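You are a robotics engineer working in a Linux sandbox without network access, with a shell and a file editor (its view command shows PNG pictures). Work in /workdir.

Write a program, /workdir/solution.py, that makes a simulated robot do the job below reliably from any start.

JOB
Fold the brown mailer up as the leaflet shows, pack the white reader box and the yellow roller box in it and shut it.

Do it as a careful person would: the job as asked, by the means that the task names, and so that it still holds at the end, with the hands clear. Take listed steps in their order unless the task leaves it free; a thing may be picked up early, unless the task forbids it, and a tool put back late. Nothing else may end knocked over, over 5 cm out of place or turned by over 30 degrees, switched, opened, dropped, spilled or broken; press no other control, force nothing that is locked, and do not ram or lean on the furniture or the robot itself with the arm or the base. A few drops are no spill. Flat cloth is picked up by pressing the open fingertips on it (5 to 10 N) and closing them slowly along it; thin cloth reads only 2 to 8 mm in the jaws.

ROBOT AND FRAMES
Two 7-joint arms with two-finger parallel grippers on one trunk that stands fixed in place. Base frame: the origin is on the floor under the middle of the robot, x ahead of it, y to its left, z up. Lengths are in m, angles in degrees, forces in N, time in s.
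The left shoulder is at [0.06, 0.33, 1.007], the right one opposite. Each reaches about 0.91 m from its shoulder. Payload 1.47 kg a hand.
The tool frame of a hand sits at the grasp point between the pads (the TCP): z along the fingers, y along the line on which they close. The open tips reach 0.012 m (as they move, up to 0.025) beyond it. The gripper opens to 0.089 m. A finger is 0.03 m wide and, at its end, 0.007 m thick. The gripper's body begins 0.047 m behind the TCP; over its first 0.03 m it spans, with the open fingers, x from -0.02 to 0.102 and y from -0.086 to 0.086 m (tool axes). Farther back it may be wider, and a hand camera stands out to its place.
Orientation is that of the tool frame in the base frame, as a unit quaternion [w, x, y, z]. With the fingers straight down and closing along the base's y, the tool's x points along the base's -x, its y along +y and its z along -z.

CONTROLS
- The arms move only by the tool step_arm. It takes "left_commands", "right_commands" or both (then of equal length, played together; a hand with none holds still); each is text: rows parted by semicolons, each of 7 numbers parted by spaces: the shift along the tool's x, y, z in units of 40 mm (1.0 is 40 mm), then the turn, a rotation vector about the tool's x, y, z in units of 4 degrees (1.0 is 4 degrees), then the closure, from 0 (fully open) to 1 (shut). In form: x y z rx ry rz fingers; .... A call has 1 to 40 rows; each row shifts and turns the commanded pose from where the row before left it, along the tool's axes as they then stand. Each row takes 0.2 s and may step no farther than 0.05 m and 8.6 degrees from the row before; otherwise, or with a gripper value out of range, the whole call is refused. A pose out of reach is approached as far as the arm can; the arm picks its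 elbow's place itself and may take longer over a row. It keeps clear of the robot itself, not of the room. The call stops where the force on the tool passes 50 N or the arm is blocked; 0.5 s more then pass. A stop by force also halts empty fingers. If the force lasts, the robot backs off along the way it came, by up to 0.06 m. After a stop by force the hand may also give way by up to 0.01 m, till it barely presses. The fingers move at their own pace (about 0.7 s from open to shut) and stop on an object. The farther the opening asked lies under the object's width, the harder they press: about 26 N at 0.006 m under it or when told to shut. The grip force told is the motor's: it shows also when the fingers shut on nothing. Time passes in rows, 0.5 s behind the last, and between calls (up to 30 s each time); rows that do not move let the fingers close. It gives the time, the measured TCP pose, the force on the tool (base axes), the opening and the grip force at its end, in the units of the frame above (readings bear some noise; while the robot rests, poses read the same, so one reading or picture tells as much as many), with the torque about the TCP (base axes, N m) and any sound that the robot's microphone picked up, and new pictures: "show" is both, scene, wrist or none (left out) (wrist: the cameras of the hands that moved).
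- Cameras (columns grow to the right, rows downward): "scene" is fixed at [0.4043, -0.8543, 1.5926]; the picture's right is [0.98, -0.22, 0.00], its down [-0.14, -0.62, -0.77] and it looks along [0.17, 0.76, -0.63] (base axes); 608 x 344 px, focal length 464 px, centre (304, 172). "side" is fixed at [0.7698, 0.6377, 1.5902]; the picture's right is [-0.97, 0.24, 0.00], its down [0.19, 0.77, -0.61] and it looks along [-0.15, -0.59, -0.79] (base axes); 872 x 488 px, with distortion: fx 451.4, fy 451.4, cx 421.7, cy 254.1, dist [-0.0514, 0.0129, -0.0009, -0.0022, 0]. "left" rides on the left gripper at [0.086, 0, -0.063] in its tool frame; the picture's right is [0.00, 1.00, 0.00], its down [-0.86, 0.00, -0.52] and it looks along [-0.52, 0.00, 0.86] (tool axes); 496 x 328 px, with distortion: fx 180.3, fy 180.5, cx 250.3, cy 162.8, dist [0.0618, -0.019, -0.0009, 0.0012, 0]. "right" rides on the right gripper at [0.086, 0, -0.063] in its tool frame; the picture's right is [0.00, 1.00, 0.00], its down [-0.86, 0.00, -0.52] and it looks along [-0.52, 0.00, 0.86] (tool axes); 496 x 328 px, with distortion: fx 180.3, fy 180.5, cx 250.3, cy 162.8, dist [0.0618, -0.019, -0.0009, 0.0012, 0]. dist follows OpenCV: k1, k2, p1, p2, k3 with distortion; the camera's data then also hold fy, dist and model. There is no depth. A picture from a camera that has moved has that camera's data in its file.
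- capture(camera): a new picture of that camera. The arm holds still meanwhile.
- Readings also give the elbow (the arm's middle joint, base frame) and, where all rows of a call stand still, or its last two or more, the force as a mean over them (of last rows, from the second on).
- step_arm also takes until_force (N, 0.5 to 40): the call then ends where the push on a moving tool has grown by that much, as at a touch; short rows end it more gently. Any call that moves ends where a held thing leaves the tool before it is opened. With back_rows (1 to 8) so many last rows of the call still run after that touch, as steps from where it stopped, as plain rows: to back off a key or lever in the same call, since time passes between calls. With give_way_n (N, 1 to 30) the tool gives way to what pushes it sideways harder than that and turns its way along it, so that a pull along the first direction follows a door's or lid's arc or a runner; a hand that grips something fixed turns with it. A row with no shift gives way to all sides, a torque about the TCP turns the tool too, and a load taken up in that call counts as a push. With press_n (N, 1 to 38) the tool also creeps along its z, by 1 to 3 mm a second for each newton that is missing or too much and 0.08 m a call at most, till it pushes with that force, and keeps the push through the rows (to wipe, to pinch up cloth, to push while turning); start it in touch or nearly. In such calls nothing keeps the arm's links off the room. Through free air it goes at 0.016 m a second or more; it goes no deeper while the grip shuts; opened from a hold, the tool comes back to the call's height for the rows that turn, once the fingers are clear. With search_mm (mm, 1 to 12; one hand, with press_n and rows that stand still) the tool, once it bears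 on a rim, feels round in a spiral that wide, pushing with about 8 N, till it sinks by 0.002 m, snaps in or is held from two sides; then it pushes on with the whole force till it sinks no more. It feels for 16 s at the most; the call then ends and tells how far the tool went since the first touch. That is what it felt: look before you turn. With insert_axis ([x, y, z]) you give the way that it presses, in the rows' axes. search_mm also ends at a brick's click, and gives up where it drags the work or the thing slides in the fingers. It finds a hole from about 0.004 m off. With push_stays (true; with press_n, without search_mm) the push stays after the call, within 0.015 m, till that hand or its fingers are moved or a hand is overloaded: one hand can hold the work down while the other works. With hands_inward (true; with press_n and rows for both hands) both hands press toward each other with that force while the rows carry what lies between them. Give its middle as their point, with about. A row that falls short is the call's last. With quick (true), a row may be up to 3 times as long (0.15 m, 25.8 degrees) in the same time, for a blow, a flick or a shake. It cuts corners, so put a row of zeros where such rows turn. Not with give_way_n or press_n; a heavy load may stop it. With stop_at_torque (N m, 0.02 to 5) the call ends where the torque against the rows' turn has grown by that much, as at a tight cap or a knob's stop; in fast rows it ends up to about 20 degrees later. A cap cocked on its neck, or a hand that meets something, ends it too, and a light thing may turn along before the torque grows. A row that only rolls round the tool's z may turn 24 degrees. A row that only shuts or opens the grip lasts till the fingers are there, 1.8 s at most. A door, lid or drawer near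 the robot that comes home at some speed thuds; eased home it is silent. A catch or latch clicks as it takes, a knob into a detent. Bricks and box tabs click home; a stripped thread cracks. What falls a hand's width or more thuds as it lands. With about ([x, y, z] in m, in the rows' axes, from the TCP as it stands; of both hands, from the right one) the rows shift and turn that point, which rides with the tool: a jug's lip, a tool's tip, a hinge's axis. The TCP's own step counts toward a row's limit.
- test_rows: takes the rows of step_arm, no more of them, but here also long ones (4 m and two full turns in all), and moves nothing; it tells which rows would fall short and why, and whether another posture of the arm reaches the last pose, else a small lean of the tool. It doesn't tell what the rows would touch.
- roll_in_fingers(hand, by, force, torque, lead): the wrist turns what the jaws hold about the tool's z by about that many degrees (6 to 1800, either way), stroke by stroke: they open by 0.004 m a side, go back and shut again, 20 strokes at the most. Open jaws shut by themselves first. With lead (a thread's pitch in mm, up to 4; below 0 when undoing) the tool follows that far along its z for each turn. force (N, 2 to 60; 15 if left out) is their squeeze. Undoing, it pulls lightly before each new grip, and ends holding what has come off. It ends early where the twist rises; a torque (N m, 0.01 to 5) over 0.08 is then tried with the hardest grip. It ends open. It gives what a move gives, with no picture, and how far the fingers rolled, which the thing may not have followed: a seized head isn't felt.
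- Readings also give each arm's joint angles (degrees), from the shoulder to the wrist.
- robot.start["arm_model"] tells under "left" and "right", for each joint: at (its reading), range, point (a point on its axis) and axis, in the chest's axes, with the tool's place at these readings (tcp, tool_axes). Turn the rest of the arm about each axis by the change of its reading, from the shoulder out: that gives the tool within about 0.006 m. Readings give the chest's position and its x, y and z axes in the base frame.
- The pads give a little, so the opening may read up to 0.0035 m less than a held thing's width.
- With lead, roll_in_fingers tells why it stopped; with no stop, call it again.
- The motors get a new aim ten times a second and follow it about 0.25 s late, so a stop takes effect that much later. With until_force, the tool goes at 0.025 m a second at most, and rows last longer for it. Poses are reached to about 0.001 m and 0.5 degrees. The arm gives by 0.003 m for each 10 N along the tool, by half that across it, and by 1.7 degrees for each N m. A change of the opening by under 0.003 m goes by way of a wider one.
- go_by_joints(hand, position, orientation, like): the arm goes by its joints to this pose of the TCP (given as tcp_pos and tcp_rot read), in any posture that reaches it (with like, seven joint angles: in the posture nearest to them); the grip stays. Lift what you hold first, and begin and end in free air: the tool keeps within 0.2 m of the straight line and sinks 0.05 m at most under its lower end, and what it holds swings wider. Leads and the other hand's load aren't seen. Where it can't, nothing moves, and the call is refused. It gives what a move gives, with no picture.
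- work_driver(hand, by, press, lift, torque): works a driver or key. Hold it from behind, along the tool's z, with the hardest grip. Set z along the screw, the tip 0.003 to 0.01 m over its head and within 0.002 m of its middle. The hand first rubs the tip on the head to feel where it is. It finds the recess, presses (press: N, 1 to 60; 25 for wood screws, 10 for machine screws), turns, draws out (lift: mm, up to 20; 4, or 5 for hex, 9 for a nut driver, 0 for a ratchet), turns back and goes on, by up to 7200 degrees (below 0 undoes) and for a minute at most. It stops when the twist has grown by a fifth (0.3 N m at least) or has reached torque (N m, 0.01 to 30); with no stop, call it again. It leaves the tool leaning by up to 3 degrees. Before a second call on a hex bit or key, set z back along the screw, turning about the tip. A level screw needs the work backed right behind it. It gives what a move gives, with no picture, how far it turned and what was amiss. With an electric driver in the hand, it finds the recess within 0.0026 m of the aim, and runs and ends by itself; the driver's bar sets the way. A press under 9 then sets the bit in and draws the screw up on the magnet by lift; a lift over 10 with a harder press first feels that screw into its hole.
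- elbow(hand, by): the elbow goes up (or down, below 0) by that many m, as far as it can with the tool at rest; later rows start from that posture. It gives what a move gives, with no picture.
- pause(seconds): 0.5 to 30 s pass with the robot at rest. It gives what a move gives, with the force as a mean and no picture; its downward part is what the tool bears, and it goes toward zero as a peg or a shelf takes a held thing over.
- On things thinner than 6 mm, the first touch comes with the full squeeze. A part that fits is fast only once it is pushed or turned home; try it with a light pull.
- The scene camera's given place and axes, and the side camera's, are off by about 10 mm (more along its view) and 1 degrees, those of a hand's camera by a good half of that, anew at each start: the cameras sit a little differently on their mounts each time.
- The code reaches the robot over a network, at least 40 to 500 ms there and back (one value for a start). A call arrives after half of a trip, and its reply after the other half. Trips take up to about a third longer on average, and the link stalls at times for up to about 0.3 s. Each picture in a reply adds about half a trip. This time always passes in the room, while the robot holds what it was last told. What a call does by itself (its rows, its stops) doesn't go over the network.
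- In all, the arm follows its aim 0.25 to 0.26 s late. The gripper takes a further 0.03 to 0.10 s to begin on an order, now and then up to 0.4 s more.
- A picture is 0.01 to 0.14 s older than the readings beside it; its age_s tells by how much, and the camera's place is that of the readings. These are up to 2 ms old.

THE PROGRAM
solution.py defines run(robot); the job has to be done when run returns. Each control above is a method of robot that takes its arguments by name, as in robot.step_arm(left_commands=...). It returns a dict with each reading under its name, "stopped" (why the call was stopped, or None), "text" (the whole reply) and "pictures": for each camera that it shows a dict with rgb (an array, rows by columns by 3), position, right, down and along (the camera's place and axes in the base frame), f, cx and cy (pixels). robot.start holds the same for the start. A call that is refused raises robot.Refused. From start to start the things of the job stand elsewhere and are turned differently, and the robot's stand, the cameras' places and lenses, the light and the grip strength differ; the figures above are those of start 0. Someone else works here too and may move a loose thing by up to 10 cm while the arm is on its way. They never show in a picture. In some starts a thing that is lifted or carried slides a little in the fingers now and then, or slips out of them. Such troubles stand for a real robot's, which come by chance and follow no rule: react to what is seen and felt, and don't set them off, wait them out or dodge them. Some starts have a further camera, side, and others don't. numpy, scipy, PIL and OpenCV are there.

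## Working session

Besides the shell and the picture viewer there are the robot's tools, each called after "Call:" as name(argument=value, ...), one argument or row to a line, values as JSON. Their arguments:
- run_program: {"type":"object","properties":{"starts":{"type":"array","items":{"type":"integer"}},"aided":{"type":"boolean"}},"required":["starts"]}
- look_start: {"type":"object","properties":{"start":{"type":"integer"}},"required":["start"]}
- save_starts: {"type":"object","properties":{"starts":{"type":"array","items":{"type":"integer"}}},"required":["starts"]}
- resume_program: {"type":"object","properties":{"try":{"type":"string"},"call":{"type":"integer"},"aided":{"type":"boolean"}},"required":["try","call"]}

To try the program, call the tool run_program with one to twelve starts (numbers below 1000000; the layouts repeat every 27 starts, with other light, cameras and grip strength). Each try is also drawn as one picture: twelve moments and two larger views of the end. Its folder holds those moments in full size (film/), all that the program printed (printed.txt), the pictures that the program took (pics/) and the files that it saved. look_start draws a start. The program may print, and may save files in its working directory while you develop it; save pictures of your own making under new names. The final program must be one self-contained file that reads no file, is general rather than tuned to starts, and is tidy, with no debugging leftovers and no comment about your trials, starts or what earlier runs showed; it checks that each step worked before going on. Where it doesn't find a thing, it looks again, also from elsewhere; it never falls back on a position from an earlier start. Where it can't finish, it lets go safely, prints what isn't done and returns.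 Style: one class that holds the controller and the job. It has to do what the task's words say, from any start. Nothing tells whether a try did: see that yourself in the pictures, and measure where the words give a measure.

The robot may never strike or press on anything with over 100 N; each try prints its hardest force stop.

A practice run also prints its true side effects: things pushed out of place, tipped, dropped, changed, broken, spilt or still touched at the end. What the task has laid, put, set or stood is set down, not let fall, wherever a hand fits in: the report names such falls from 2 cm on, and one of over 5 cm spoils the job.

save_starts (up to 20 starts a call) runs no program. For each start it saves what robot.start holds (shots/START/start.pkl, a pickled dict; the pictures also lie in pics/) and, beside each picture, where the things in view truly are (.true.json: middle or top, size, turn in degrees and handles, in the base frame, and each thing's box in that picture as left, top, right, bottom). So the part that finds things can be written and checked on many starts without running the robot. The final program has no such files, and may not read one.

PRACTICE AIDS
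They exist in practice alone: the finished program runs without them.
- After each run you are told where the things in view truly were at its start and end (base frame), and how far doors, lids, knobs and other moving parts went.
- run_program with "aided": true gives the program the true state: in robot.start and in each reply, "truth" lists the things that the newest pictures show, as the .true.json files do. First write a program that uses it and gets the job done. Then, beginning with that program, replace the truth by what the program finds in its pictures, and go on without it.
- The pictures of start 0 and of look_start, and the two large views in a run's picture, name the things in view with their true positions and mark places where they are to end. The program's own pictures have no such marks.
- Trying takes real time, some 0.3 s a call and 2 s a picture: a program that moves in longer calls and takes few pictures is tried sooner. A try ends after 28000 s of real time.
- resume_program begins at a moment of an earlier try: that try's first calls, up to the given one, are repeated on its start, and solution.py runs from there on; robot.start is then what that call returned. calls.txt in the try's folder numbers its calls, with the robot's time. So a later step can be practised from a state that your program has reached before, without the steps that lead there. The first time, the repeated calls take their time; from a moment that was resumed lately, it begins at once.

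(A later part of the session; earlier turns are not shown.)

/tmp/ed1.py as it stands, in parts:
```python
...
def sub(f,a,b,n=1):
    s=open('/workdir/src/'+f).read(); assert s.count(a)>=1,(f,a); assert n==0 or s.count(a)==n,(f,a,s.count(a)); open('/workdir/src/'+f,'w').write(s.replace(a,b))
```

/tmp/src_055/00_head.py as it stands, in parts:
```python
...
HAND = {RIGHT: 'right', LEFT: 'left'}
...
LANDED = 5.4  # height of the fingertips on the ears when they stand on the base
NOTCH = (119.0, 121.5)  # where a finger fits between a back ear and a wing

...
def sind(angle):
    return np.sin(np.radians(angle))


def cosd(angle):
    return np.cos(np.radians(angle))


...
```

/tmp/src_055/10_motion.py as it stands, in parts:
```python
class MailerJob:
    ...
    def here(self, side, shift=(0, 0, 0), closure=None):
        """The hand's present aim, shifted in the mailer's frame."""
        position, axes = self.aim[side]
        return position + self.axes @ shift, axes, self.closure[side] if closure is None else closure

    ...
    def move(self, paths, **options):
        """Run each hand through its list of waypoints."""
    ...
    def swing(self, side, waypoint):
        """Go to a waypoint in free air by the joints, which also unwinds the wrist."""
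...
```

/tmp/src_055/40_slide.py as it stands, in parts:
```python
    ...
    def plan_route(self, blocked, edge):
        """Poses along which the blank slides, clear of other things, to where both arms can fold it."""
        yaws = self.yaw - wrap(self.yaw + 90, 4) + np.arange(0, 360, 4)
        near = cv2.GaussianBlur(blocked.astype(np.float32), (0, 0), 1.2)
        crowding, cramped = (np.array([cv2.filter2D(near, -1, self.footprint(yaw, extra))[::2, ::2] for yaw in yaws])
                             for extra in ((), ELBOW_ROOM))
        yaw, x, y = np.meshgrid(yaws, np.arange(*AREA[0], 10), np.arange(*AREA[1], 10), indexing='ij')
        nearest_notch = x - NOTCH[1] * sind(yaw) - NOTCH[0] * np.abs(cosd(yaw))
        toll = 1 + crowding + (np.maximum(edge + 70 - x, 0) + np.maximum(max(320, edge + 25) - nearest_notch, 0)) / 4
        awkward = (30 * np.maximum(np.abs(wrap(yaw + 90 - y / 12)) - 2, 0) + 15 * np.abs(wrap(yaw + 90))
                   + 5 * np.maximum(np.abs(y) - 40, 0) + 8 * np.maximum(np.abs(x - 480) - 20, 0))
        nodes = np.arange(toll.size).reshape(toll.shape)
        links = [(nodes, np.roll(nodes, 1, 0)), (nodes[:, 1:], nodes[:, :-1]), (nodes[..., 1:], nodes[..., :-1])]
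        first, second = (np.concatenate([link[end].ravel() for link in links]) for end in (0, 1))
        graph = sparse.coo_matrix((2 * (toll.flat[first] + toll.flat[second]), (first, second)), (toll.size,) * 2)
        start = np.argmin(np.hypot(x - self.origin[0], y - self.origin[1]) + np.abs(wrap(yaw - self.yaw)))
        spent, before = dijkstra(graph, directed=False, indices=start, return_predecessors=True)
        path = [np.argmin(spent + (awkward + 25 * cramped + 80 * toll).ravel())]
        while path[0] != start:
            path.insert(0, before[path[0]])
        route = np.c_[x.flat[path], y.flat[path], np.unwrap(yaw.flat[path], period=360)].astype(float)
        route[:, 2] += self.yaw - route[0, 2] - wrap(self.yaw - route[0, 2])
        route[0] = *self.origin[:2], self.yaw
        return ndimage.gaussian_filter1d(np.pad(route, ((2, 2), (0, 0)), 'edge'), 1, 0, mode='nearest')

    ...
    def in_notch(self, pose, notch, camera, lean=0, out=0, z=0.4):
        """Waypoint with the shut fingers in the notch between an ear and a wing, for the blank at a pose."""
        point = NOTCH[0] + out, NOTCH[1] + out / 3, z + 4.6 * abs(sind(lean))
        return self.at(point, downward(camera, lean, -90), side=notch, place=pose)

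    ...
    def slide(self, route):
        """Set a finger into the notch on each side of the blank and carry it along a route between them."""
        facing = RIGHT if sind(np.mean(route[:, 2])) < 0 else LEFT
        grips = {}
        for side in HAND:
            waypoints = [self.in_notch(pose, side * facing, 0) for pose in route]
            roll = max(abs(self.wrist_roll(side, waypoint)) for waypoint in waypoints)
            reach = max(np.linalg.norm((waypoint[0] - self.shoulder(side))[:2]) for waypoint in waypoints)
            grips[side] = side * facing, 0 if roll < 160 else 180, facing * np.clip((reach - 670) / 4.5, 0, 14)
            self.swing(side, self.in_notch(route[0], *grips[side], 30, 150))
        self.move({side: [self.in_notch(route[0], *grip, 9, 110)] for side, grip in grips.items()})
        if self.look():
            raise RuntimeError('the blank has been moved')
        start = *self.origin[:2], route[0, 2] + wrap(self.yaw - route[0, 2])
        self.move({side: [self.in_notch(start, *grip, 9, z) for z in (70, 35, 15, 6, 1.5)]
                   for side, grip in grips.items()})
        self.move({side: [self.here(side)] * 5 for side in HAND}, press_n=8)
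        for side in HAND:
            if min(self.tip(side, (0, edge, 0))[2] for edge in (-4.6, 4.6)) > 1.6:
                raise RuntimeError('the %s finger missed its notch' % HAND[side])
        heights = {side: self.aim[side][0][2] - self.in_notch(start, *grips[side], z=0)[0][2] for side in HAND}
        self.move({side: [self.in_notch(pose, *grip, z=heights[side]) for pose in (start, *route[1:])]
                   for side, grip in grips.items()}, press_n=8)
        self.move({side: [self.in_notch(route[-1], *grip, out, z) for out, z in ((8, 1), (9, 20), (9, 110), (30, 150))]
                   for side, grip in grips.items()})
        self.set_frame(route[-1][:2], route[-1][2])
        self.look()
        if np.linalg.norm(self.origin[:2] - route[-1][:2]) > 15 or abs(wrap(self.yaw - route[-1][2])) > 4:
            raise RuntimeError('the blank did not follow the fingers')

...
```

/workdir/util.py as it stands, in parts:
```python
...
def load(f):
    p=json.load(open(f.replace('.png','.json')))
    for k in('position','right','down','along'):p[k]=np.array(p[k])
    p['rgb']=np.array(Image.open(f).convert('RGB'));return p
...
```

```bash
cd /workdir && for s in 0 26 7; do echo "--- $s"; python lg.py 056_start$s 20 200 all | cut -c1-210; python -c "
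import pickle,numpy as np
r=pickle.load(open('runs/056_start$s/route.pkl','rb'))
print(type(r), len(r))
try:
  rr=r if isinstance(r,np.ndarray) else r[0]
  print(np.round(rr[[0,-1]]))
except Exception as e: print(e)
"; done; cat dev_tail.py
```

```text
--- 0
34 slide:804 R(149 132 151)o0 L(-23 -37 189)o0
36 slide:804 L(-148 132 150)o0
37 slide:805 R(129 124 112)o0 L(-130 125 111)o0
 LOOK slide:806 q0.95 err [-0.8 -0.5] -0.4 at 552 98 -75.4 tilt 0 
39 slide:809 R(128 125 2)o0 L(-130 125 3)o0
41 slide:811 R(128 126 1)o0 F1,-5,7 L(-129 126 0)o0 F-3,-5,9
44 slide:816 R(133 58 3)o0 F-2,3,11 L(-109 81 -0)o0 F-10,0,6
46 slide:818 R(169 57 146)o0 L(-127 94 149)o0
 LOOK slide:821 q0.98 err [-0.1 -0.7] 0.4 at 534 91 -74.6 tilt 0 
== TROUBLE RuntimeError('the blank did not follow the fingers') 
49 release:877 R(164 59 228)o0 L(-127 114 149)o0
50 release:879 R(184 -82 211)o0
52 release:877 L(-127 112 235)o0
53 release:879 L(-200 24 208)o0
59 survey:664 R(170 20 301)o0 L(-290 55 208)o0
65 survey:664 L(-170 20 300)o0
68 survey:661 R(170 121 299)o0 L(-169 121 299)o0
71 survey:661 R(130 60 250)o0 L(-129 59 250)o0
75 survey:661 R(111 59 189)o0 L(-109 59 190)o0
 BOX white reader box {'middle': ([ 654., -308., 749.]), 'yaw': np.float64(36.0), 'size': (56, 40, 18)} [0.653, -0.307, 0.749] 39.0 
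 BOX yellow roller box {'middle': ([804., 377., 749.]), 'yaw': np.float64(93.0), 'size': (78, 30, 18)} [0.806, 0.377, 0.749] -85.0 
 ROUTE 395.0 [534.1 90.8 -74.6] [500. 80. -82.] 11 
94 slide:804 R(149 132 150)o0 L(-24 -20 190)o0
96 slide:804 L(-148 131 150)o0
97 slide:805 R(127 124 112)o0 L(-130 125 110)o0
 LOOK slide:806 q0.94 err [-0.5 -0.3] 0.4 at 535 91 -74.6 tilt 0 
100 slide:809 R(129 124 2)o0 L(-130 124 2)o0
101 slide:811 R(129 125 1)o0 F-0,-4,7 L(-130 124 -0)o0 F-2,-4,10
104 slide:816 R(131 77 3)o0 F-4,5,11 L(-108 102 0)o0 F-11,-3,10
107 slide:818 R(167 75 144)o0 L(-126 113 149)o0
 LOOK slide:821 q0.93 err [ 0. -0.4] 0.3 at 514 91 -81.7 tilt 0 
== TROUBLE RuntimeError('the blank did not follow the fingers') 
<class 'tuple'> 5
[[0. 0. 0. 0. 0. 0. 0. 0. 0. 0. 0. 0. 0. 0. 0. 0. 0. 0. 0. 0. 0. 0. 0. 0.
  0. 0. 0. 0. 0. 0. 0. 0. 0. 0. 0. 0. 0. 0. 0. 0. 0. 0. 0. 0. 0. 0. 0. 0.
  0. 0. 0. 0. 0. 0. 0. 0. 0. 0. 0. 0. 0. 0. 0. 0. 0. 0. 0. 0. 0. 0. 0. 0.
  0. 0. 0. 0. 0. 0. 0. 0. 0. 0. 0. 0. 0. 0. 0. 0. 0. 0. 0. 0. 0. 0. 0. 0.
  0. 0. 0. 0. 0. 0. 0. 0. 0. 0. 0. 0. 0. 0. 0. 0. 0. 0. 0. 0. 0. 0. 0. 0.
  0. 0. 0. 0. 0. 0. 0. 0. 0. 0. 0. 0. 0. 0. 0. 0. 0. 0. 0. 0. 0. 0. 0. 0.
  0. 0. 0. 0. 0. 0. 0. 0. 0. 0. 0. 0. 0. 0. 0. 0. 0. 0. 0. 0. 0. 0. 0. 0.
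  0. 0. 0. 0. 0. 0. 0. 0. 0. 0. 0. 0. 0. 0. 0. 0. 0. 0. 0. 0. 0. 0. 0. 0.
  0. 0. 0. 0. 0. 0. 0. 0. 0. 0. 0. 0. 0. 0. 0. 0. 0. 0. 0. 0. 0. 0. 0. 0.
  0. 0. 0. 0. 0. 0. 0. 0. 0. 0. 0. 0. 0. 0. 0. 0. 0. 0. 0. 0. 0. 0. 0. 0.
  0. 0. 0. 0. 0. 0. 0. 0.]
 [1. 1. 1. 1. 1. 1. 1. 1. 1. 1. 1. 1. 1. 1. 1. 1. 1. 1. 1. 1. 1. 1. 1. 1.
  1. 1. 1. 1. 1. 1. 1. 1. 1. 1. 1. 1. 1. 1. 1. 1. 1. 1. 1. 1. 1. 1. 1. 1.
  1. 0. 0. 0. 0. 0. 0. 0. 0. 0. 0. 0. 0. 0. 0. 0. 0. 0. 0. 0. 0. 0. 0. 0.
  0. 0. 0. 0. 0. 0. 0. 0. 0. 0. 1. 1. 1. 1. 1. 1. 1. 1. 1. 1. 1. 1. 1. 1.
  1. 1. 1. 1. 1. 1. 1. 1. 1. 1. 1. 1. 1. 1. 1. 1. 1. 1. 1. 1. 1. 1. 1. 1.
  1. 1. 1. 1. 1. 1. 1. 1. 1. 1. 1. 1. 1. 1. 1. 1. 1. 1. 1. 1. 1. 1. 1. 1.
  1. 1. 1. 1. 1. 1. 1. 1. 1. 1. 1. 1. 1. 1. 1. 1. 1. 1. 1. 1. 1. 1. 1. 1.
  1. 1. 1. 1. 1. 1. 1. 1. 1. 1. 0. 0. 0. 0. 0. 0. 0. 0. 0. 0. 0. 0. 0. 0.
  0. 0. 0. 0. 0. 1. 1. 1. 1. 1. 1. 1. 1. 1. 1. 1. 1. 1. 1. 1. 1. 1. 1. 1.
  1. 1. 0. 1. 1. 1. 1. 1. 1. 1. 1. 1. 1. 1. 1. 1. 1. 1. 1. 1. 1. 1. 1. 1.
  1. 1. 1. 1. 1. 1. 1. 1.]]
--- 26
22 survey:661 R(110 60 190)o0 L(-110 60 191)o0
 BOX white reader box {'middle': ([ 742., -183., 749.]), 'yaw': np.float64(35.0), 'size': (56, 40, 18)} [0.743, -0.184, 0.749] 39.0 
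 BOX yellow roller box {'middle': ([778., 443., 749.]), 'yaw': np.float64(88.0), 'size': (78, 30, 18)} [0.777, 0.443, 0.749] 89.0 
 ROUTE 445.0 [577.3 95.9 -93.2] [520. 70. -86.] 16 
39 slide:804 R(148 132 151)o0 L(-10 -68 191)o0
41 slide:804 L(-149 132 150)o0
42 slide:805 R(129 124 110)o0 L(-128 125 111)o0
 LOOK slide:806 q0.95 err [-0.3 -0.3] -0.3 at 578 96 -93.3 tilt 0 
44 slide:809 R(129 124 1)o0 L(-128 126 2)o0
45 slide:811 R(129 125 1)o0 F4,-4,8 L(-128 127 0)o0 F-1,-5,9
49 slide:816 R(126 81 3)o0 F-5,1,9 L(-113 53 0)o0 F-9,1,8
51 slide:818 R(163 94 148)o0 L(-131 56 148)o0
 LOOK slide:821 q0.97 err [-0.6 -0.7] -0.7 at 541 65 -79.7 tilt 0 
== TROUBLE RuntimeError('the blank did not follow the fingers') 
53 release:877 R(153 86 231)o0 L(-138 127 147)o0
55 release:879 R(192 -64 209)o0
56 release:877 L(-139 126 229)o0
57 release:879 L(-201 3 209)o0
63 survey:664 R(170 20 300)o0 L(-263 59 210)o0
69 survey:664 L(-170 20 300)o0
72 survey:661 R(170 122 300)o0 L(-170 119 300)o0
75 survey:661 R(130 59 250)o0 L(-130 60 250)o0
78 survey:661 R(110 59 190)o0 L(-110 60 190)o0
 BOX white reader box {'middle': ([ 742., -184., 749.]), 'yaw': np.float64(39.0), 'size': (56, 40, 18)} [0.743, -0.184, 0.749] 39.0 
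 BOX yellow roller box {'middle': ([777., 444., 749.]), 'yaw': np.float64(88.0), 'size': (78, 30, 18)} [0.777, 0.443, 0.749] 89.0 
 ROUTE 445.0 [541.2 64. -79.6] [520. 70. -86.] 10 
95 slide:804 R(149 132 151)o0 L(-51 -23 190)o0
96 slide:804 L(-150 132 150)o0
98 slide:805 R(127 124 108)o0 L(-127 123 109)o0
 LOOK slide:806 q0.95 err [-0.5 -0.2] -0.6 at 542 64 -79.6 tilt 0 
101 slide:809 R(128 125 2)o0 L(-127 125 1)o0 F0,-1,2
102 slide:811 R(128 126 0)o0 F1,-4,7 L(-127 125 0)o0 F-2,-4,9
105 slide:816 R(120 94 1)o0 F-2,6,8 L(-119 117 0)o0 F-7,-0,11
107 slide:818 R(154 94 145)o0 L(-139 126 148)o0
 LOOK slide:821 q0.96 err [-0.9 -0.5] -0.0 at 520 71 -86.0 tilt 0 
<class 'tuple'> 5
[[0. 0. 0. 0. 0. 0. 0. 0. 0. 0. 0. 0. 0. 0. 0. 0. 0. 0. 0. 0. 0. 0. 0. 0.
  0. 0. 0. 0. 0. 0. 0. 0. 0. 0. 0. 0. 0. 0. 0. 0. 0. 0. 0. 0. 0. 0. 0. 0.
  0. 0. 0. 0. 0. 0. 0. 0. 0. 0. 0. 0. 0. 0. 0. 0. 0. 0. 0. 0. 0. 0. 0. 0.
  0. 0. 0. 0. 0. 0. 0. 0. 0. 0. 0. 0. 0. 0. 0. 0. 0. 0. 0. 0. 0. 0. 0. 0.
  0. 0. 0. 0. 0. 0. 0. 0. 0. 0. 0. 0. 0. 0. 0. 0. 0. 0. 0. 0. 0. 0. 0. 0.
  0. 0. 0. 0. 0. 0. 0. 0. 0. 0. 0. 0. 0. 0. 0. 0. 0. 0. 0. 0. 0. 0. 0. 0.
  0. 0. 0. 0. 0. 0. 0. 0. 0. 0. 0. 0. 0. 0. 0. 0. 0. 0. 0. 0. 0. 0. 0. 0.
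  0. 0. 0. 0. 0. 0. 0. 0. 0. 0. 0. 0. 0. 0. 0. 0. 0. 0. 0. 0. 0. 0. 0. 0.
  0. 0. 0. 0. 0. 0. 0. 0. 0. 0. 0. 0. 0. 0. 0. 0. 0. 0. 0. 0. 0. 0. 0. 0.
  0. 0. 0. 0. 0. 0. 0. 0. 0. 0. 0. 0. 0. 0. 0. 0. 0. 0. 0. 0. 0. 0. 0. 0.
  0. 0. 0. 0. 0. 0. 0. 0.]
 [1. 1. 1. 1. 1. 1. 1. 1. 1. 1. 1. 1. 1. 1. 1. 1. 1. 1. 1. 1. 1. 1. 1. 1.
  1. 1. 1. 1. 1. 1. 1. 1. 1. 1. 1. 1. 1. 1. 1. 1. 1. 1. 1. 1. 1. 1. 1. 1.
  1. 1. 1. 1. 1. 1. 1. 1. 1. 1. 0. 0. 0. 0. 0. 0. 0. 0. 0. 0. 0. 0. 0. 0.
  0. 0. 0. 0. 0. 0. 0. 0. 0. 0. 0. 0. 0. 0. 0. 0. 0. 0. 0. 0. 0. 0. 0. 0.
  0. 0. 0. 0. 0. 0. 1. 1. 1. 1. 1. 1. 1. 1. 1. 1. 1. 1. 1. 1. 1. 1. 1. 1.
  1. 1. 1. 1. 1. 1. 1. 1. 1. 1. 1. 1. 1. 1. 1. 1. 1. 1. 1. 1. 1. 1. 1. 1.
  1. 1. 1. 1. 1. 1. 1. 1. 1. 1. 1. 1. 1. 1. 1. 1. 1. 1. 1. 1. 1. 1. 1. 1.
  1. 1. 1. 1. 1. 1. 1. 1. 1. 1. 1. 1. 1. 1. 1. 1. 1. 1. 1. 1. 1. 1. 1. 0.
  0. 0. 0. 0. 0. 0. 0. 0. 0. 0. 0. 0. 0. 0. 1. 1. 1. 1. 1. 1. 1. 1. 1. 1.
  1. 1. 1. 1. 1. 1. 1. 0. 0. 0. 0. 0. 0. 0. 0. 1. 1. 1. 1. 1. 1. 1. 1. 1.
  1. 1. 1. 1. 1. 1. 1. 1.]]
--- 7
38 slide:804 R(149 131 150)o0 L(-97 -58 192)o0
40 slide:804 L(-149 132 151)o0
41 slide:805 R(128 124 110)o0 L(-127 124 109)o0
 LOOK slide:806 q0.97 err [0. 0.6] -0.6 at 493 -2 -129.6 tilt 0 
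43 slide:809 R(127 126 1)o0 L(-128 124 0)o0
45 slide:811 R(127 126 0)o0 F2,-1,7 L(-128 125 0)o0 F1,-6,9
49 slide:816 R(34 184 0)o0 F8,4,7 L(-154 31 3)o0 F-1,4,9
51 slide:818 R(46 202 150)o0 L(-182 14 146)o0
 LOOK slide:821 q0.97 err [ 0.3 -0.1] -0.4 at 516 -34 -93.4 tilt 0 
== TROUBLE RuntimeError('the blank did not follow the fingers') 
54 release:877 R(127 113 233)o0 L(-168 96 146)o0
56 release:879 R(201 -16 210)o0
58 release:877 L(-167 94 231)o0
60 release:879 L(-197 -40 211)o0
66 survey:664 R(170 20 300)o0 L(-165 37 211)o0
72 survey:664 L(-170 20 300)o0
76 survey:661 R(169 119 300)o0 L(-170 120 300)o0
79 survey:661 R(130 59 250)o0 L(-130 59 250)o0
82 survey:661 R(110 60 188)o0 L(-111 60 190)o0
 BOX white reader box {'middle': ([ 644., -284., 749.]), 'yaw': np.float64(57.0), 'size': (56, 40, 18)} [0.644, -0.285, 0.749] 55.0 
 BOX yellow roller box {'middle': ([725., 294., 749.]), 'yaw': np.float64(117.0), 'size': (78, 30, 18)} [0.726, 0.296, 0.749] 117.0 
 ROUTE 345.0 [515.4 -34.4 -93.4] [500. -20. -90.] 9 
99 slide:804 R(150 132 150)o0 L(-145 -14 190)o0
100 slide:804 L(-150 132 150)o0
101 slide:805 R(127 124 111)o0 L(-128 124 110)o0
 LOOK slide:806 q0.97 err [0.3 0.1] -0.4 at 516 -34 -93.4 tilt 0 
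104 slide:809 R(126 125 2)o0 L(-128 125 1)o0
105 slide:811 R(127 126 -0)o0 F2,-4,8 L(-127 125 0)o0 F-2,-4,8
108 slide:816 R(105 116 -0)o0 F8,1,7 L(-134 101 0)o0 F5,3,11
110 slide:818 R(125 122 148)o0 L(-172 107 146)o0
 LOOK slide:821 q0.98 err [0.1 0. ] -0.5 at 503 -24 -89.5 tilt 0 
<class 'tuple'> 5
[[0. 0. 0. 0. 0. 0. 0. 0. 0. 0. 0. 0. 0. 0. 0. 0. 0. 0. 0. 0. 0. 0. 0. 0.
  0. 0. 0. 0. 0. 0. 0. 0. 0. 0. 0. 0. 0. 0. 0. 0. 0. 0. 0. 0. 0. 0. 0. 0.
  0. 0. 0. 0. 0. 0. 0. 0. 0. 0. 0. 0. 0. 0. 0. 0. 0. 0. 0. 0. 0. 0. 0. 0.
  0. 0. 0. 0. 0. 0. 0. 0. 0. 0. 0. 0. 0. 0. 0. 0. 0. 0. 0. 0. 0. 0. 0. 0.
  0. 0. 0. 0. 0. 0. 0. 0. 0. 0. 0. 0. 0. 0. 0. 0. 0. 0. 0. 0. 0. 0. 0. 0.
  0. 0. 0. 0. 0. 0. 0. 0. 0. 0. 0. 0. 0. 0. 0. 0. 0. 0. 0. 0. 0. 0. 0. 0.
  0. 0. 0. 0. 0. 0. 0. 0. 0. 0. 0. 0. 0. 0. 0. 0. 0. 0. 0. 0. 0. 0. 0. 0.
  0. 0. 0. 0. 0. 0. 0. 0. 0. 0. 0. 0. 0. 0. 0. 0. 0. 0. 0. 0. 0. 0. 0. 0.
  0. 0. 0. 0. 0. 0. 0. 0. 0. 0. 0. 0. 0. 0. 0. 0. 0. 0. 0. 0. 0. 0. 0. 0.
  0. 0. 0. 0. 0. 0. 0. 0. 0. 0. 0. 0. 0. 0. 0. 0. 0. 0. 0. 0. 0. 0. 0. 0.
  0. 0. 0. 0. 0. 0. 0. 0.]
 [1. 1. 1. 1. 1. 1. 1. 1. 1. 1. 1. 1. 1. 1. 1. 1. 1. 1. 1. 1. 1. 1. 1. 1.
  1. 1. 1. 1. 0. 0. 0. 0. 0. 0. 0. 0. 0. 0. 0. 0. 0. 0. 0. 0. 0. 0. 0. 0.
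  0. 0. 0. 0. 0. 0. 0. 0. 0. 0. 0. 0. 0. 0. 0. 0. 0. 0. 0. 0. 0. 1. 1. 1.
  1. 1. 1. 1. 1. 1. 1. 1. 1. 1. 1. 1. 1. 1. 1. 1. 1. 1. 1. 1. 1. 1. 1. 1.
  1. 1. 1. 1. 1. 1. 1. 1. 1. 1. 1. 1. 1. 1. 1. 1. 1. 1. 1. 1. 1. 1. 1. 1.
  1. 1. 1. 1. 1. 1. 1. 1. 1. 1. 1. 1. 1. 1. 1. 1. 1. 1. 1. 1. 1. 1. 1. 1.
  1. 1. 1. 1. 1. 1. 1. 1. 1. 1. 1. 1. 1. 1. 1. 1. 1. 1. 1. 1. 1. 1. 1. 1.
  1. 1. 1. 0. 0. 0. 0. 0. 0. 0. 1. 1. 1. 1. 1. 1. 1. 1. 1. 1. 1. 1. 1. 1.
  1. 1. 0. 0. 0. 0. 0. 0. 0. 0. 0. 0. 1. 1. 1. 1. 1. 1. 1. 1. 1. 1. 1. 1.
  1. 1. 1. 1. 1. 1. 1. 1. 1. 1. 1. 1. 1. 1. 1. 1. 1. 1. 1. 1. 1. 1. 1. 1.
  1. 1. 1. 1. 1. 1. 1. 1.]]


# ---- development harness
import pickle, json, os, sys, time
np.set_printoptions(suppress=True, precision=1, linewidth=200)
class Quit(BaseException): pass
class Spy:
    def __init__(s, r): s.r = r; s.Refused = r.Refused; s.start = r.start; s.T = {}; s.new = {}
    def __getattr__(s, n):
        def f(**k):
            rep = getattr(s.r, n)(**k); t = rep.get('truth')
            if t is not None:
                for x in (t['things'] if isinstance(t, dict) else t): s.T[x['name']] = s.new[x['name']] = x
            return rep
        return f
LOG = open('log.txt', 'w'); RAW = open('raw.txt', 'w')
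def log(*a): print(*a, file=LOG, flush=True)
def short(n): return ''.join(w[0] for w in n.split()) if ' ' in n else n
class Dev(MailerJob):
    q = 0
    def where(s):
        f = sys._getframe(2)
        while f.f_code.co_name in ('move', 'push', 'press', 'settle', 'park', 'ready', 'check', 'carry', 'note', 'swing', 'strokes'): f = f.f_back
        return '%s:%d' % (f.f_code.co_name, f.f_lineno)
    def true(s): return {n[13:]: x['now'] for n, x in s.robot.new.items() if 'now' in x and n.startswith('brown mailer')}
    def note(s, r):
        super().note(r); w = s.where()
        ex = [l[:170] for l in r['text'].split('\n') if 'reach' in l or l.startswith('heard') or 'stopped' in l]
        log('%6.1f' % r['clock'], w, *[f'{HAND[h][0].upper()} {s.tip(h)} {s.opening(h):.0f} F{s.force(h)}' for h in HAND],
            'G%.0f,%.0f' % (r['right_grip_force'], r['left_grip_force']), ' '.join('%s%.0f' % (short(n), a) for n, a in s.true().items() if abs(a) > .5), *['\n   !! ' + e for e in ex])
        s.robot.new.clear(); print(r['clock'], w, r['text'], file=RAW, flush=True)
    def fit(s, *a, **k):
        r = super().fit(*a, **k); s.q = max(s.q, r[1]); return r
    def look(s, *f):
        w = s.where(); s.robot.new.clear(); before = s.state()
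        moved = False; s.q = 0
        try: moved = super().look(*f); return moved
        except RuntimeError:
            if not (CHEAT and s.robot.new): raise
            return False
        finally:
            m = s.robot.new.get('brown mailer'); T = s.true()
            e = 'no truth (%.1f %.1f %.1f)' % (*s.origin[:2], s.yaw) if m is None else 'err %s %.1f at %.0f %.0f %.1f tilt %s' % ((s.axes.T @ (s.origin - np.array(m['centre']) * 1000))[:2], wrap(s.yaw - m['yaw']), *s.origin[:2], s.yaw, m['tilt'])
            log('  LOOK', w, 'q%.2f' % s.q, e, ' '.join('%s%s%.0f/%s' % ('*' * (n in f), short(n), a, '%.0f' % T[n] if n in T else '') for n, a in s.angle.items() if n in f or (abs(a - T[n]) > 2 if n in T else False)))
            pickle.dump((before, s.state(), T, m, f, s.mount, s.reading['clock']), open('look_%05.1f.pkl' % s.reading['clock'], 'wb'))
            if CHEAT:
                if m is not None and m['tilt'] < 2 and (np.abs(s.origin[:2] - np.array(m['centre'][:2]) * 1000).max() > 3 or abs(wrap(s.yaw - m['yaw'])) > 1.6):
                    s.set_frame(np.array(m['centre'][:2]) * 1000, m['yaw']); log('   CHEAT pose')
                if m is not None and abs(s.angle['base'] - m['tilt']) > 4: s.angle['base'] = m['tilt']
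                for n in T:
                    if abs(s.angle[n] - T[n]) > 6: s.angle[n] = T[n]
    def find_box(s, n, v):
        b = super().find_box(n, v); t = s.robot.T.get(n, {}); log('  BOX', n, b, t.get('centre'), t.get('yaw')); return b
    def choose_grasp(s, b):
        r = super().choose_grasp(b); log('  GRASP', r); return r
    def plan_route(s, b, e):
        r = super().plan_route(b, e); log('  ROUTE', e, r[0], r[-1], len(r)); pickle.dump((b, e, r, s.state(), s.mount), open('route.pkl', 'wb')); return r
    def attempt(s, what, *a):
        i = [x[0] for x in s.stages()].index(what)
        if i < s.first: return True
        if i > LAST: raise Quit
        log('== STAGE', i, what, s.reading['clock'])
        pickle.dump({k: v for k, v in s.__dict__.items() if k not in ('robot', 'reading')} | dict(first=i), open('stage%d.pkl' % i, 'wb'))
        return super().attempt(what, *a)
    def let_go(s):
        log('== TROUBLE', repr(sys.exc_info()[1])); s.troubles += 1
        if s.troubles > TROUBLES: raise Quit
        super().let_go()
def run(robot):
    spy = Spy(robot)
    if RESUME:
        j = Dev.__new__(Dev); j.__dict__.update(pickle.load(open(RESUME, 'rb'))); j.robot = spy; j.reading = robot.start
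    else:
        j = Dev(spy); j.first = 0
    j.troubles = 0
    try: j.run()
    except Quit: print('quit at', j.reading['clock'])
```

```bash
cd /workdir && grep -n "NOTCH" src/*.py && cat /tmp/ed1.py && python - <<'E'
exec(open('/tmp/ed1.py').read())
sub('00_head.py',"NOTCH = (119.0, 121.5)  # where a finger fits between a back ear and a wing","NOTCH = (128.0, 124.0)  # where a finger fits loosely between a back ear and a wing")
sub('40_slide.py',"self.swing(side, self.in_notch(route[0], *grips[side], 30, 150))","self.swing(side, self.in_notch(route[0], *grips[side], 21, 150))")
sub('40_slide.py',"self.move({side: [self.in_notch(route[0], *grip, 9, 110)] for side, grip in grips.items()})","self.move({side: [self.in_notch(route[0], *grip, 0, 110)] for side, grip in grips.items()})")
sub('40_slide.py',"""        self.move({side: [self.in_notch(start, *grip, 9, z) for z in (70, 35, 15, 6, 1.5)]
                   for side, grip in grips.items()})
        self.move({side: [self.here(side)] * 5 for side in HAND}, press_n=8)""","""        self.move({side: [self.in_notch(start, *grip, 1, z) for z in (70, 35, 15, 6, 1.5)]
                   for side, grip in grips.items()})
        self.move({side: [self.here(side)] * 5 for side in HAND}, press_n=6)""")
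sub('40_slide.py',"""                   for side, grip in grips.items()}, press_n=8)
        self.move({side: [self.in_notch(route[-1], *grip, out, z) for out, z in ((8, 1), (9, 20), (9, 110), (30, 150))]""","""                   for side, grip in grips.items()}, press_n=6)
        self.move({side: [self.in_notch(route[-1], *grip, out, z) for out, z in ((5, 2), (6, 20), (6, 110), (21, 150))]""")
sub('40_slide.py',"nearest_notch = x - NOTCH[1] * sind(yaw) - NOTCH[0] * np.abs(cosd(yaw))","nearest_notch = x - NOTCH[1] * sind(yaw) - NOTCH[0] * np.abs(cosd(yaw))")
E
python build.py 0 1
```

```text
src/00_head.py:30:NOTCH = (119.0, 121.5)  # where a finger fits between a back ear and a wing
src/40_slide.py:29:        nearest_notch = x - NOTCH[1] * sind(yaw) - NOTCH[0] * np.abs(cosd(yaw))
src/40_slide.py:63:        point = NOTCH[0] + out, NOTCH[1] + out / 3, z + 4.6 * abs(sind(lean))
import re
def sub(f,a,b,n=1):
    s=open('/workdir/src/'+f).read(); assert s.count(a)>=1,(f,a); assert n==0 or s.count(a)==n,(f,a,s.count(a)); open('/workdir/src/'+f,'w').write(s.replace(a,b))
```

Call:
run_program(
  starts=[0,26,7,20],
  aided=true,
)

```text
start 0: the program ran to its end; ended at 51 s after 24 calls; force stops 0; side effects: none; picture: runs/057_start0/film.png
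truly, at the start (base frame, m): brown mailer middle [0.553, 0.097, 0.742], turned -75.0 degrees; white reader box middle [0.653, -0.307, 0.749], turned 39.0 degrees; brown mailer inside top [0.557, 0.098, 0.743], turned -75.0 degrees; yellow roller box middle [0.806, 0.377, 0.749], turned -85.0 degrees; brown mailer left inner wall middle [0.503, 0.287, 0.742], turned to -0.0 degrees (shut 90.0, open 0.0); brown mailer left wall top middle [0.511, 0.255, 0.742], turned to -0.0 degrees (shut 90.0, open 0.0); brown mailer left outer wall middle [0.52, 0.222, 0.742], turned to 0.0 degrees (shut 90.0, open 0.0); brown mailer left front ear middle [0.439, 0.192, 0.742], turned to -0.0 degrees (shut 90.0, open 0.0); red keypad box middle [0.518, 0.384, 0.749], turned -108.0 degrees; brown mailer left back ear middle [0.605, 0.235, 0.742], turned to -0.0 degrees (shut 90.0, open 0.0); brown mailer front wall middle [0.469, 0.075, 0.742], turned to -0.0 degrees (shut 90.0, open 0.0); spare printer module middle [0.634, 0.415, 0.756], turned -105.0 degrees; brown mailer left lid wing middle [0.692, 0.247, 0.742], turned to -0.0 degrees (shut 90.0, open 0.0); brown mailer back wall middle [0.637, 0.12, 0.742], turned to 0.0 degrees (shut 90.0, open 0.0); brown mailer lid middle [0.72, 0.141, 0.742], turned to -0.0 degrees (shut 90.0, open 0.0); brown mailer right front ear middle [0.5, -0.04, 0.742], turned to -0.0 degrees (shut 90.0, open 0.0)
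truly, at the end (base frame, m): brown mailer middle [0.509, 0.09, 0.742], turned -81.0 degrees; white reader box middle [0.653, -0.307, 0.749], turned 39.0 degrees; brown mailer inside top [0.513, 0.091, 0.743], turned -81.0 degrees; yellow roller box middle [0.806, 0.377, 0.749], turned -85.0 degrees; brown mailer right back ear middle [0.613, -0.014, 0.742], turned to 0.7 degrees (shut 90.0, open 0.0); brown mailer left back ear middle [0.574, 0.222, 0.742], turned to -0.1 degrees (shut 90.0, open 0.0); brown mailer left lid wing middle [0.662, 0.227, 0.742], turned to 0.1 degrees (shut 90.0, open 0.0); blue battery middle [0.655, -0.137, 0.749], turned -87.0 degrees; brown mailer right lid wing middle [0.698, 0.011, 0.742], turned to 1.1 degrees (shut 90.0, open 0.0); brown mailer right wall top middle [0.536, -0.071, 0.742], turned to 0.4 degrees (shut 90.0, open 0.0); brown mailer right inner wall middle [0.541, -0.103, 0.743], turned to 0.2 degrees (shut 90.0, open 0.0); brown mailer right outer wall middle [0.53, -0.037, 0.742], turned to 0.5 degrees (shut 90.0, open 0.0); brown mailer left outer wall middle [0.488, 0.217, 0.742], turned to 0.1 degrees (shut 90.0, open 0.0); brown mailer left wall top middle [0.482, 0.251, 0.742], turned to -0.1 degrees (shut 90.0, open 0.0); brown mailer left inner wall middle [0.477, 0.284, 0.742], turned to -0.2 degrees (shut 90.0, open 0.0); brown mailer back wall middle [0.595, 0.104, 0.742], turned to -0.2 degrees (shut 90.0, open 0.0)
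truly, parts that move: brown mailer left inner wall turns from 90 (shut) to 0 (open) degrees: -0 at the start, -0.2 to -0 on the way, -0.2 at the end; brown mailer left wall top turns from 90 (shut) to 0 (open) degrees: -0 at the start, -0.1 to -0 on the way, -0.1 at the end; brown mailer left outer wall turns from 90 (shut) to 0 (open) degrees: 0 at the start, 0 to 0.1 on the way, 0.1 at the end; brown mailer left front ear turns from 90 (shut) to 0 (open) degrees: -0 at the start, -0 to -0 on the way, -0 at the end; brown mailer left back ear turns from 90 (shut) to 0 (open) degrees: -0 at the start, -0.1 to -0 on the way, -0.1 at the end; brown mailer front wall turns from 90 (shut) to 0 (open) degrees: -0 at the start, -0 to -0 on the way, -0 at the end; brown mailer left lid wing turns from 90 (shut) to 0 (open) degrees: -0 at the start, -0 to 0.1 on the way, 0.1 at the end; brown mailer back wall turns from 90 (shut) to 0 (open) degrees: 0 at the start, -0.2 to 0 on the way, -0.2 at the end
quit at 50.6

start 26: the program ran to its end; ended at 53 s after 24 calls; force stops 0; side effects: none; picture: runs/057_start26/film.png
truly, at the start (base frame, m): brown mailer middle [0.578, 0.096, 0.741], turned -93.0 degrees; white reader box middle [0.743, -0.184, 0.749], turned 39.0 degrees; brown mailer inside top [0.582, 0.095, 0.743], turned -93.0 degrees; yellow roller box middle [0.777, 0.443, 0.749], turned 89.0 degrees
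truly, at the end (base frame, m): brown mailer middle [0.521, 0.079, 0.742], turned -86.0 degrees; white reader box middle [0.743, -0.184, 0.749], turned 39.0 degrees; brown mailer inside top [0.525, 0.08, 0.743], turned -86.0 degrees; yellow roller box middle [0.777, 0.443, 0.749], turned 89.0 degrees; blue battery middle [0.711, -0.085, 0.749], turned -88.0 degrees; brown mailer left back ear middle [0.599, 0.205, 0.742], turned to 0.0 degrees (shut 90.0, open 0.0); brown mailer left lid wing middle [0.687, 0.2, 0.742], turned to 0.0 degrees (shut 90.0, open 0.0); brown mailer right back ear middle [0.615, -0.035, 0.742], turned to 0.4 degrees (shut 90.0, open 0.0); brown mailer right lid wing middle [0.701, -0.018, 0.742], turned to 0.1 degrees (shut 90.0, open 0.0); green display box middle [0.649, -0.17, 0.749], turned -113.0 degrees; brown mailer right wall top middle [0.532, -0.083, 0.742], turned to 0.0 degrees (shut 90.0, open 0.0); brown mailer left outer wall middle [0.513, 0.208, 0.742], turned to 0.1 degrees (shut 90.0, open 0.0); brown mailer left wall top middle [0.511, 0.242, 0.742], turned to -0.1 degrees (shut 90.0, open 0.0); brown mailer right outer wall middle [0.53, -0.049, 0.742], turned to 0.5 degrees (shut 90.0, open 0.0); brown mailer right inner wall middle [0.534, -0.116, 0.742], turned to 0.0 degrees (shut 90.0, open 0.0); brown mailer left inner wall middle [0.508, 0.275, 0.742], turned to -0.0 degrees (shut 90.0, open 0.0)
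truly, parts that move: brown mailer right inner wall turns from 90 (shut) to 0 (open) degrees: 0 at the start, 0 to 0 on the way, 0 at the end; brown mailer right wall top turns from 90 (shut) to 0 (open) degrees: 0 at the start, 0 to 0 on the way, 0 at the end; brown mailer right front ear turns from 90 (shut) to 0 (open) degrees: -0 at the start, -0 to -0 on the way, -0 at the end; brown mailer right outer wall turns from 90 (shut) to 0 (open) degrees: -0 at the start, -0 to 0.5 on the way, 0.5 at the end; brown mailer right back ear turns from 90 (shut) to 0 (open) degrees: 0 at the start, 0 to 0.4 on the way, 0.4 at the end; brown mailer front wall turns from 90 (shut) to 0 (open) degrees: 0 at the start, 0 to 0 on the way, 0 at the end; brown mailer right lid wing turns from 90 (shut) to 0 (open) degrees: 0 at the start, 0 to 0.1 on the way, 0.1 at the end; brown mailer left front ear turns from 90 (shut) to 0 (open) degrees: -0 at the start, -0 to -0 on the way, -0 at the end
quit at 53.0

start 7: the program ran to its end; ended at 110 s after 52 calls; force stops 0; side effects: none; picture: runs/057_start7/film.png
truly, at the start (base frame, m): brown mailer middle [0.493, -0.002, 0.741], turned -129.0 degrees; white reader box middle [0.644, -0.285, 0.749], turned 55.0 degrees; brown mailer inside top [0.496, -0.005, 0.743], turned -129.0 degrees; yellow roller box middle [0.726, 0.296, 0.749], turned 117.0 degrees; short divider middle [0.46, 0.87, 0.756], turned -90.0 degrees; short divider middle [0.43, 0.87, 0.756], turned -90.0 degrees; divider rack middle [0.445, 0.87, 0.746], turned -90.0 degrees; short divider middle [0.4, 0.87, 0.756], turned -90.0 degrees; cover sheet middle [0.56, 0.57, 0.776], turned 0.0 degrees; green display box middle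 [0.488, -0.354, 0.749], turned -81.0 degrees; brown mailer right lid wing middle [0.557, -0.197, 0.741], turned to 0.0 degrees (shut 90.0, open 0.0); brown mailer right back ear middle [0.483, -0.15, 0.741], turned to 0.0 degrees (shut 90.0, open 0.0); sheet rest middle [0.56, 0.57, 0.757], turned 0.0 degrees; blue battery middle [0.584, -0.369, 0.749], turned -113.0 degrees; brown mailer right inner wall middle [0.369, -0.154, 0.741], turned to 0.0 degrees (shut 90.0, open 0.0); brown mailer right wall top middle [0.39, -0.128, 0.741], turned to 0.0 degrees (shut 90.0, open 0.0)
truly, at the end (base frame, m): brown mailer middle [0.502, -0.028, 0.742], turned -91.0 degrees; white reader box middle [0.644, -0.285, 0.749], turned 55.0 degrees; brown mailer inside top [0.506, -0.028, 0.743], turned -91.0 degrees; yellow roller box middle [0.726, 0.296, 0.749], turned 117.0 degrees; brown mailer right back ear middle [0.586, -0.149, 0.742], turned to -0.0 degrees (shut 90.0, open 0.0); brown mailer left back ear middle [0.589, 0.091, 0.742], turned to 0.1 degrees (shut 90.0, open 0.0); brown mailer right lid wing middle [0.674, -0.14, 0.742], turned to 0.0 degrees (shut 90.0, open 0.0); brown mailer left lid wing middle [0.677, 0.079, 0.742], turned to 0.6 degrees (shut 90.0, open 0.0); brown mailer left wall top middle [0.504, 0.135, 0.742], turned to 0.1 degrees (shut 90.0, open 0.0); brown mailer left outer wall middle [0.504, 0.101, 0.742], turned to 0.0 degrees (shut 90.0, open 0.0); brown mailer left inner wall middle [0.505, 0.168, 0.742], turned to 0.1 degrees (shut 90.0, open 0.0); brown mailer right outer wall middle [0.501, -0.157, 0.742], turned to 0.0 degrees (shut 90.0, open 0.0); brown mailer right wall top middle [0.5, -0.191, 0.742], turned to 0.5 degrees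 (shut 90.0, open 0.0); brown mailer right inner wall middle [0.5, -0.224, 0.742], turned to 0.4 degrees (shut 90.0, open 0.0); brown mailer back wall middle [0.589, -0.029, 0.742], turned to -0.1 degrees (shut 90.0, open 0.0); brown mailer lid middle [0.675, -0.03, 0.742], turned to 0.0 degrees (shut 90.0, open 0.0)
truly, parts that move: brown mailer right lid wing turns from 90 (shut) to 0 (open) degrees: 0 at the start, -0.6 to 0.3 on the way, 0 at the end; brown mailer right back ear turns from 90 (shut) to 0 (open) degrees: 0 at the start, -0.1 to 0.2 on the way, -0 at the end; brown mailer right inner wall turns from 90 (shut) to 0 (open) degrees: 0 at the start, 0 to 0.5 on the way, 0.4 at the end; brown mailer right wall top turns from 90 (shut) to 0 (open) degrees: 0 at the start, 0 to 0.5 on the way, 0.5 at the end; brown mailer right outer wall turns from 90 (shut) to 0 (open) degrees: -0 at the start, -0.1 to -0 on the way, 0 at the end; brown mailer back wall turns from 90 (shut) to 0 (open) degrees: -0 at the start, -0.1 to 0.6 on the way, -0.1 at the end; brown mailer left front ear turns from 90 (shut) to 0 (open) degrees: -0 at the start, -0 to 0.9 on the way, 0.9 at the end; brown mailer front wall turns from 90 (shut) to 0 (open) degrees: 0 at the start, 0 to 0.1 on the way, 0.1 at the end
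Trying to place the blank: the blank did not follow the fingers
quit at 109.7

start 20: the program ran to its end; ended at 106 s after 52 calls; force stops 0; side effects: none; picture: runs/057_start20/film.png
truly, at the start (base frame, m): brown mailer middle [0.485, -0.08, 0.742], turned -26.0 degrees; white reader box middle [0.587, -0.321, 0.749], turned 26.0 degrees; brown mailer inside top [0.487, -0.077, 0.743], turned -26.0 degrees; yellow roller box middle [0.63, 0.359, 0.749], turned -174.0 degrees; brown mailer left lid wing middle [0.463, 0.123, 0.742], turned to -0.0 degrees (shut 90.0, open 0.0); spare printer module middle [0.521, 0.285, 0.756], turned -96.0 degrees; brown mailer left back ear middle [0.415, 0.05, 0.742], turned to -0.0 degrees (shut 90.0, open 0.0); red keypad box middle [0.302, 0.241, 0.749], turned -97.0 degrees; brown mailer lid middle [0.561, 0.074, 0.742], turned to -0.0 degrees (shut 90.0, open 0.0); brown mailer tuck flap middle [0.597, 0.148, 0.741], turned to 0.0 degrees (shut 90.0, open 0.0); brown mailer back wall middle [0.524, -0.002, 0.742], turned to 0.0 degrees (shut 90.0, open 0.0); brown mailer left wall top middle [0.339, -0.008, 0.742], turned to -0.0 degrees (shut 90.0, open 0.0); brown mailer left inner wall middle [0.309, 0.007, 0.742], turned to -0.0 degrees (shut 90.0, open 0.0); brown mailer left outer wall middle [0.369, -0.023, 0.742], turned to 0.0 degrees (shut 90.0, open 0.0); brown mailer right lid wing middle [0.66, 0.027, 0.742], turned to -0.0 degrees (shut 90.0, open 0.0); brown mailer left front ear middle [0.34, -0.104, 0.742], turned to -0.0 degrees (shut 90.0, open 0.0)
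truly, at the end (base frame, m): brown mailer middle [0.407, 0.022, 0.742], turned -82.0 degrees; white reader box middle [0.587, -0.321, 0.749], turned 26.0 degrees; brown mailer inside top [0.411, 0.023, 0.743], turned -82.0 degrees; yellow roller box middle [0.63, 0.359, 0.749], turned -174.0 degrees; brown mailer right back ear middle [0.508, -0.085, 0.742], turned to 0.0 degrees (shut 90.0, open 0.0); spare printer module middle [0.521, 0.285, 0.756], turned -96.0 degrees; brown mailer left lid wing middle [0.564, 0.154, 0.742], turned to 0.2 degrees (shut 90.0, open 0.0); brown mailer right lid wing middle [0.593, -0.063, 0.742], turned to 0.0 degrees (shut 90.0, open 0.0); brown mailer left back ear middle [0.476, 0.153, 0.742], turned to 0.2 degrees (shut 90.0, open 0.0); brown mailer right outer wall middle [0.424, -0.105, 0.742], turned to -0.1 degrees (shut 90.0, open 0.0); brown mailer right wall top middle [0.429, -0.139, 0.742], turned to 0.1 degrees (shut 90.0, open 0.0); brown mailer right inner wall middle [0.433, -0.172, 0.742], turned to 0.1 degrees (shut 90.0, open 0.0); brown mailer back wall middle [0.494, 0.034, 0.742], turned to -0.1 degrees (shut 90.0, open 0.0); brown mailer left wall top middle [0.386, 0.184, 0.742], turned to 0.0 degrees (shut 90.0, open 0.0); brown mailer lid middle [0.578, 0.045, 0.742], turned to 0.0 degrees (shut 90.0, open 0.0); brown mailer left outer wall middle [0.39, 0.15, 0.742], turned to 0.3 degrees (shut 90.0, open 0.0)
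truly, parts that move: brown mailer left lid wing turns from 90 (shut) to 0 (open) degrees: -0 at the start, -0.1 to 0.2 on the way, 0.2 at the end; brown mailer left back ear turns from 90 (shut) to 0 (open) degrees: -0 at the start, -0 to 0.2 on the way, 0.2 at the end; brown mailer lid turns from 90 (shut) to 0 (open) degrees: -0 at the start, -0.1 to -0 on the way, 0 at the end; brown mailer tuck flap turns from 90 (shut) to 0 (open) degrees: 0 at the start, 0 to 0.1 on the way, 0.1 at the end; brown mailer back wall turns from 90 (shut) to 0 (open) degrees: 0 at the start, -0.1 to 0 on the way, -0.1 at the end; brown mailer left wall top turns from 90 (shut) to 0 (open) degrees: -0 at the start, -0 to -0 on the way, 0 at the end; brown mailer left inner wall turns from 90 (shut) to 0 (open) degrees: -0 at the start, -0 to -0 on the way, 0 at the end; brown mailer left outer wall turns from 90 (shut) to 0 (open) degrees: 0 at the start, 0 to 0.3 on the way, 0.3 at the end
Trying to place the blank: the blank did not follow the fingers
Trying to place the blank: the blank did not follow the fingers
quit at 105.6
```

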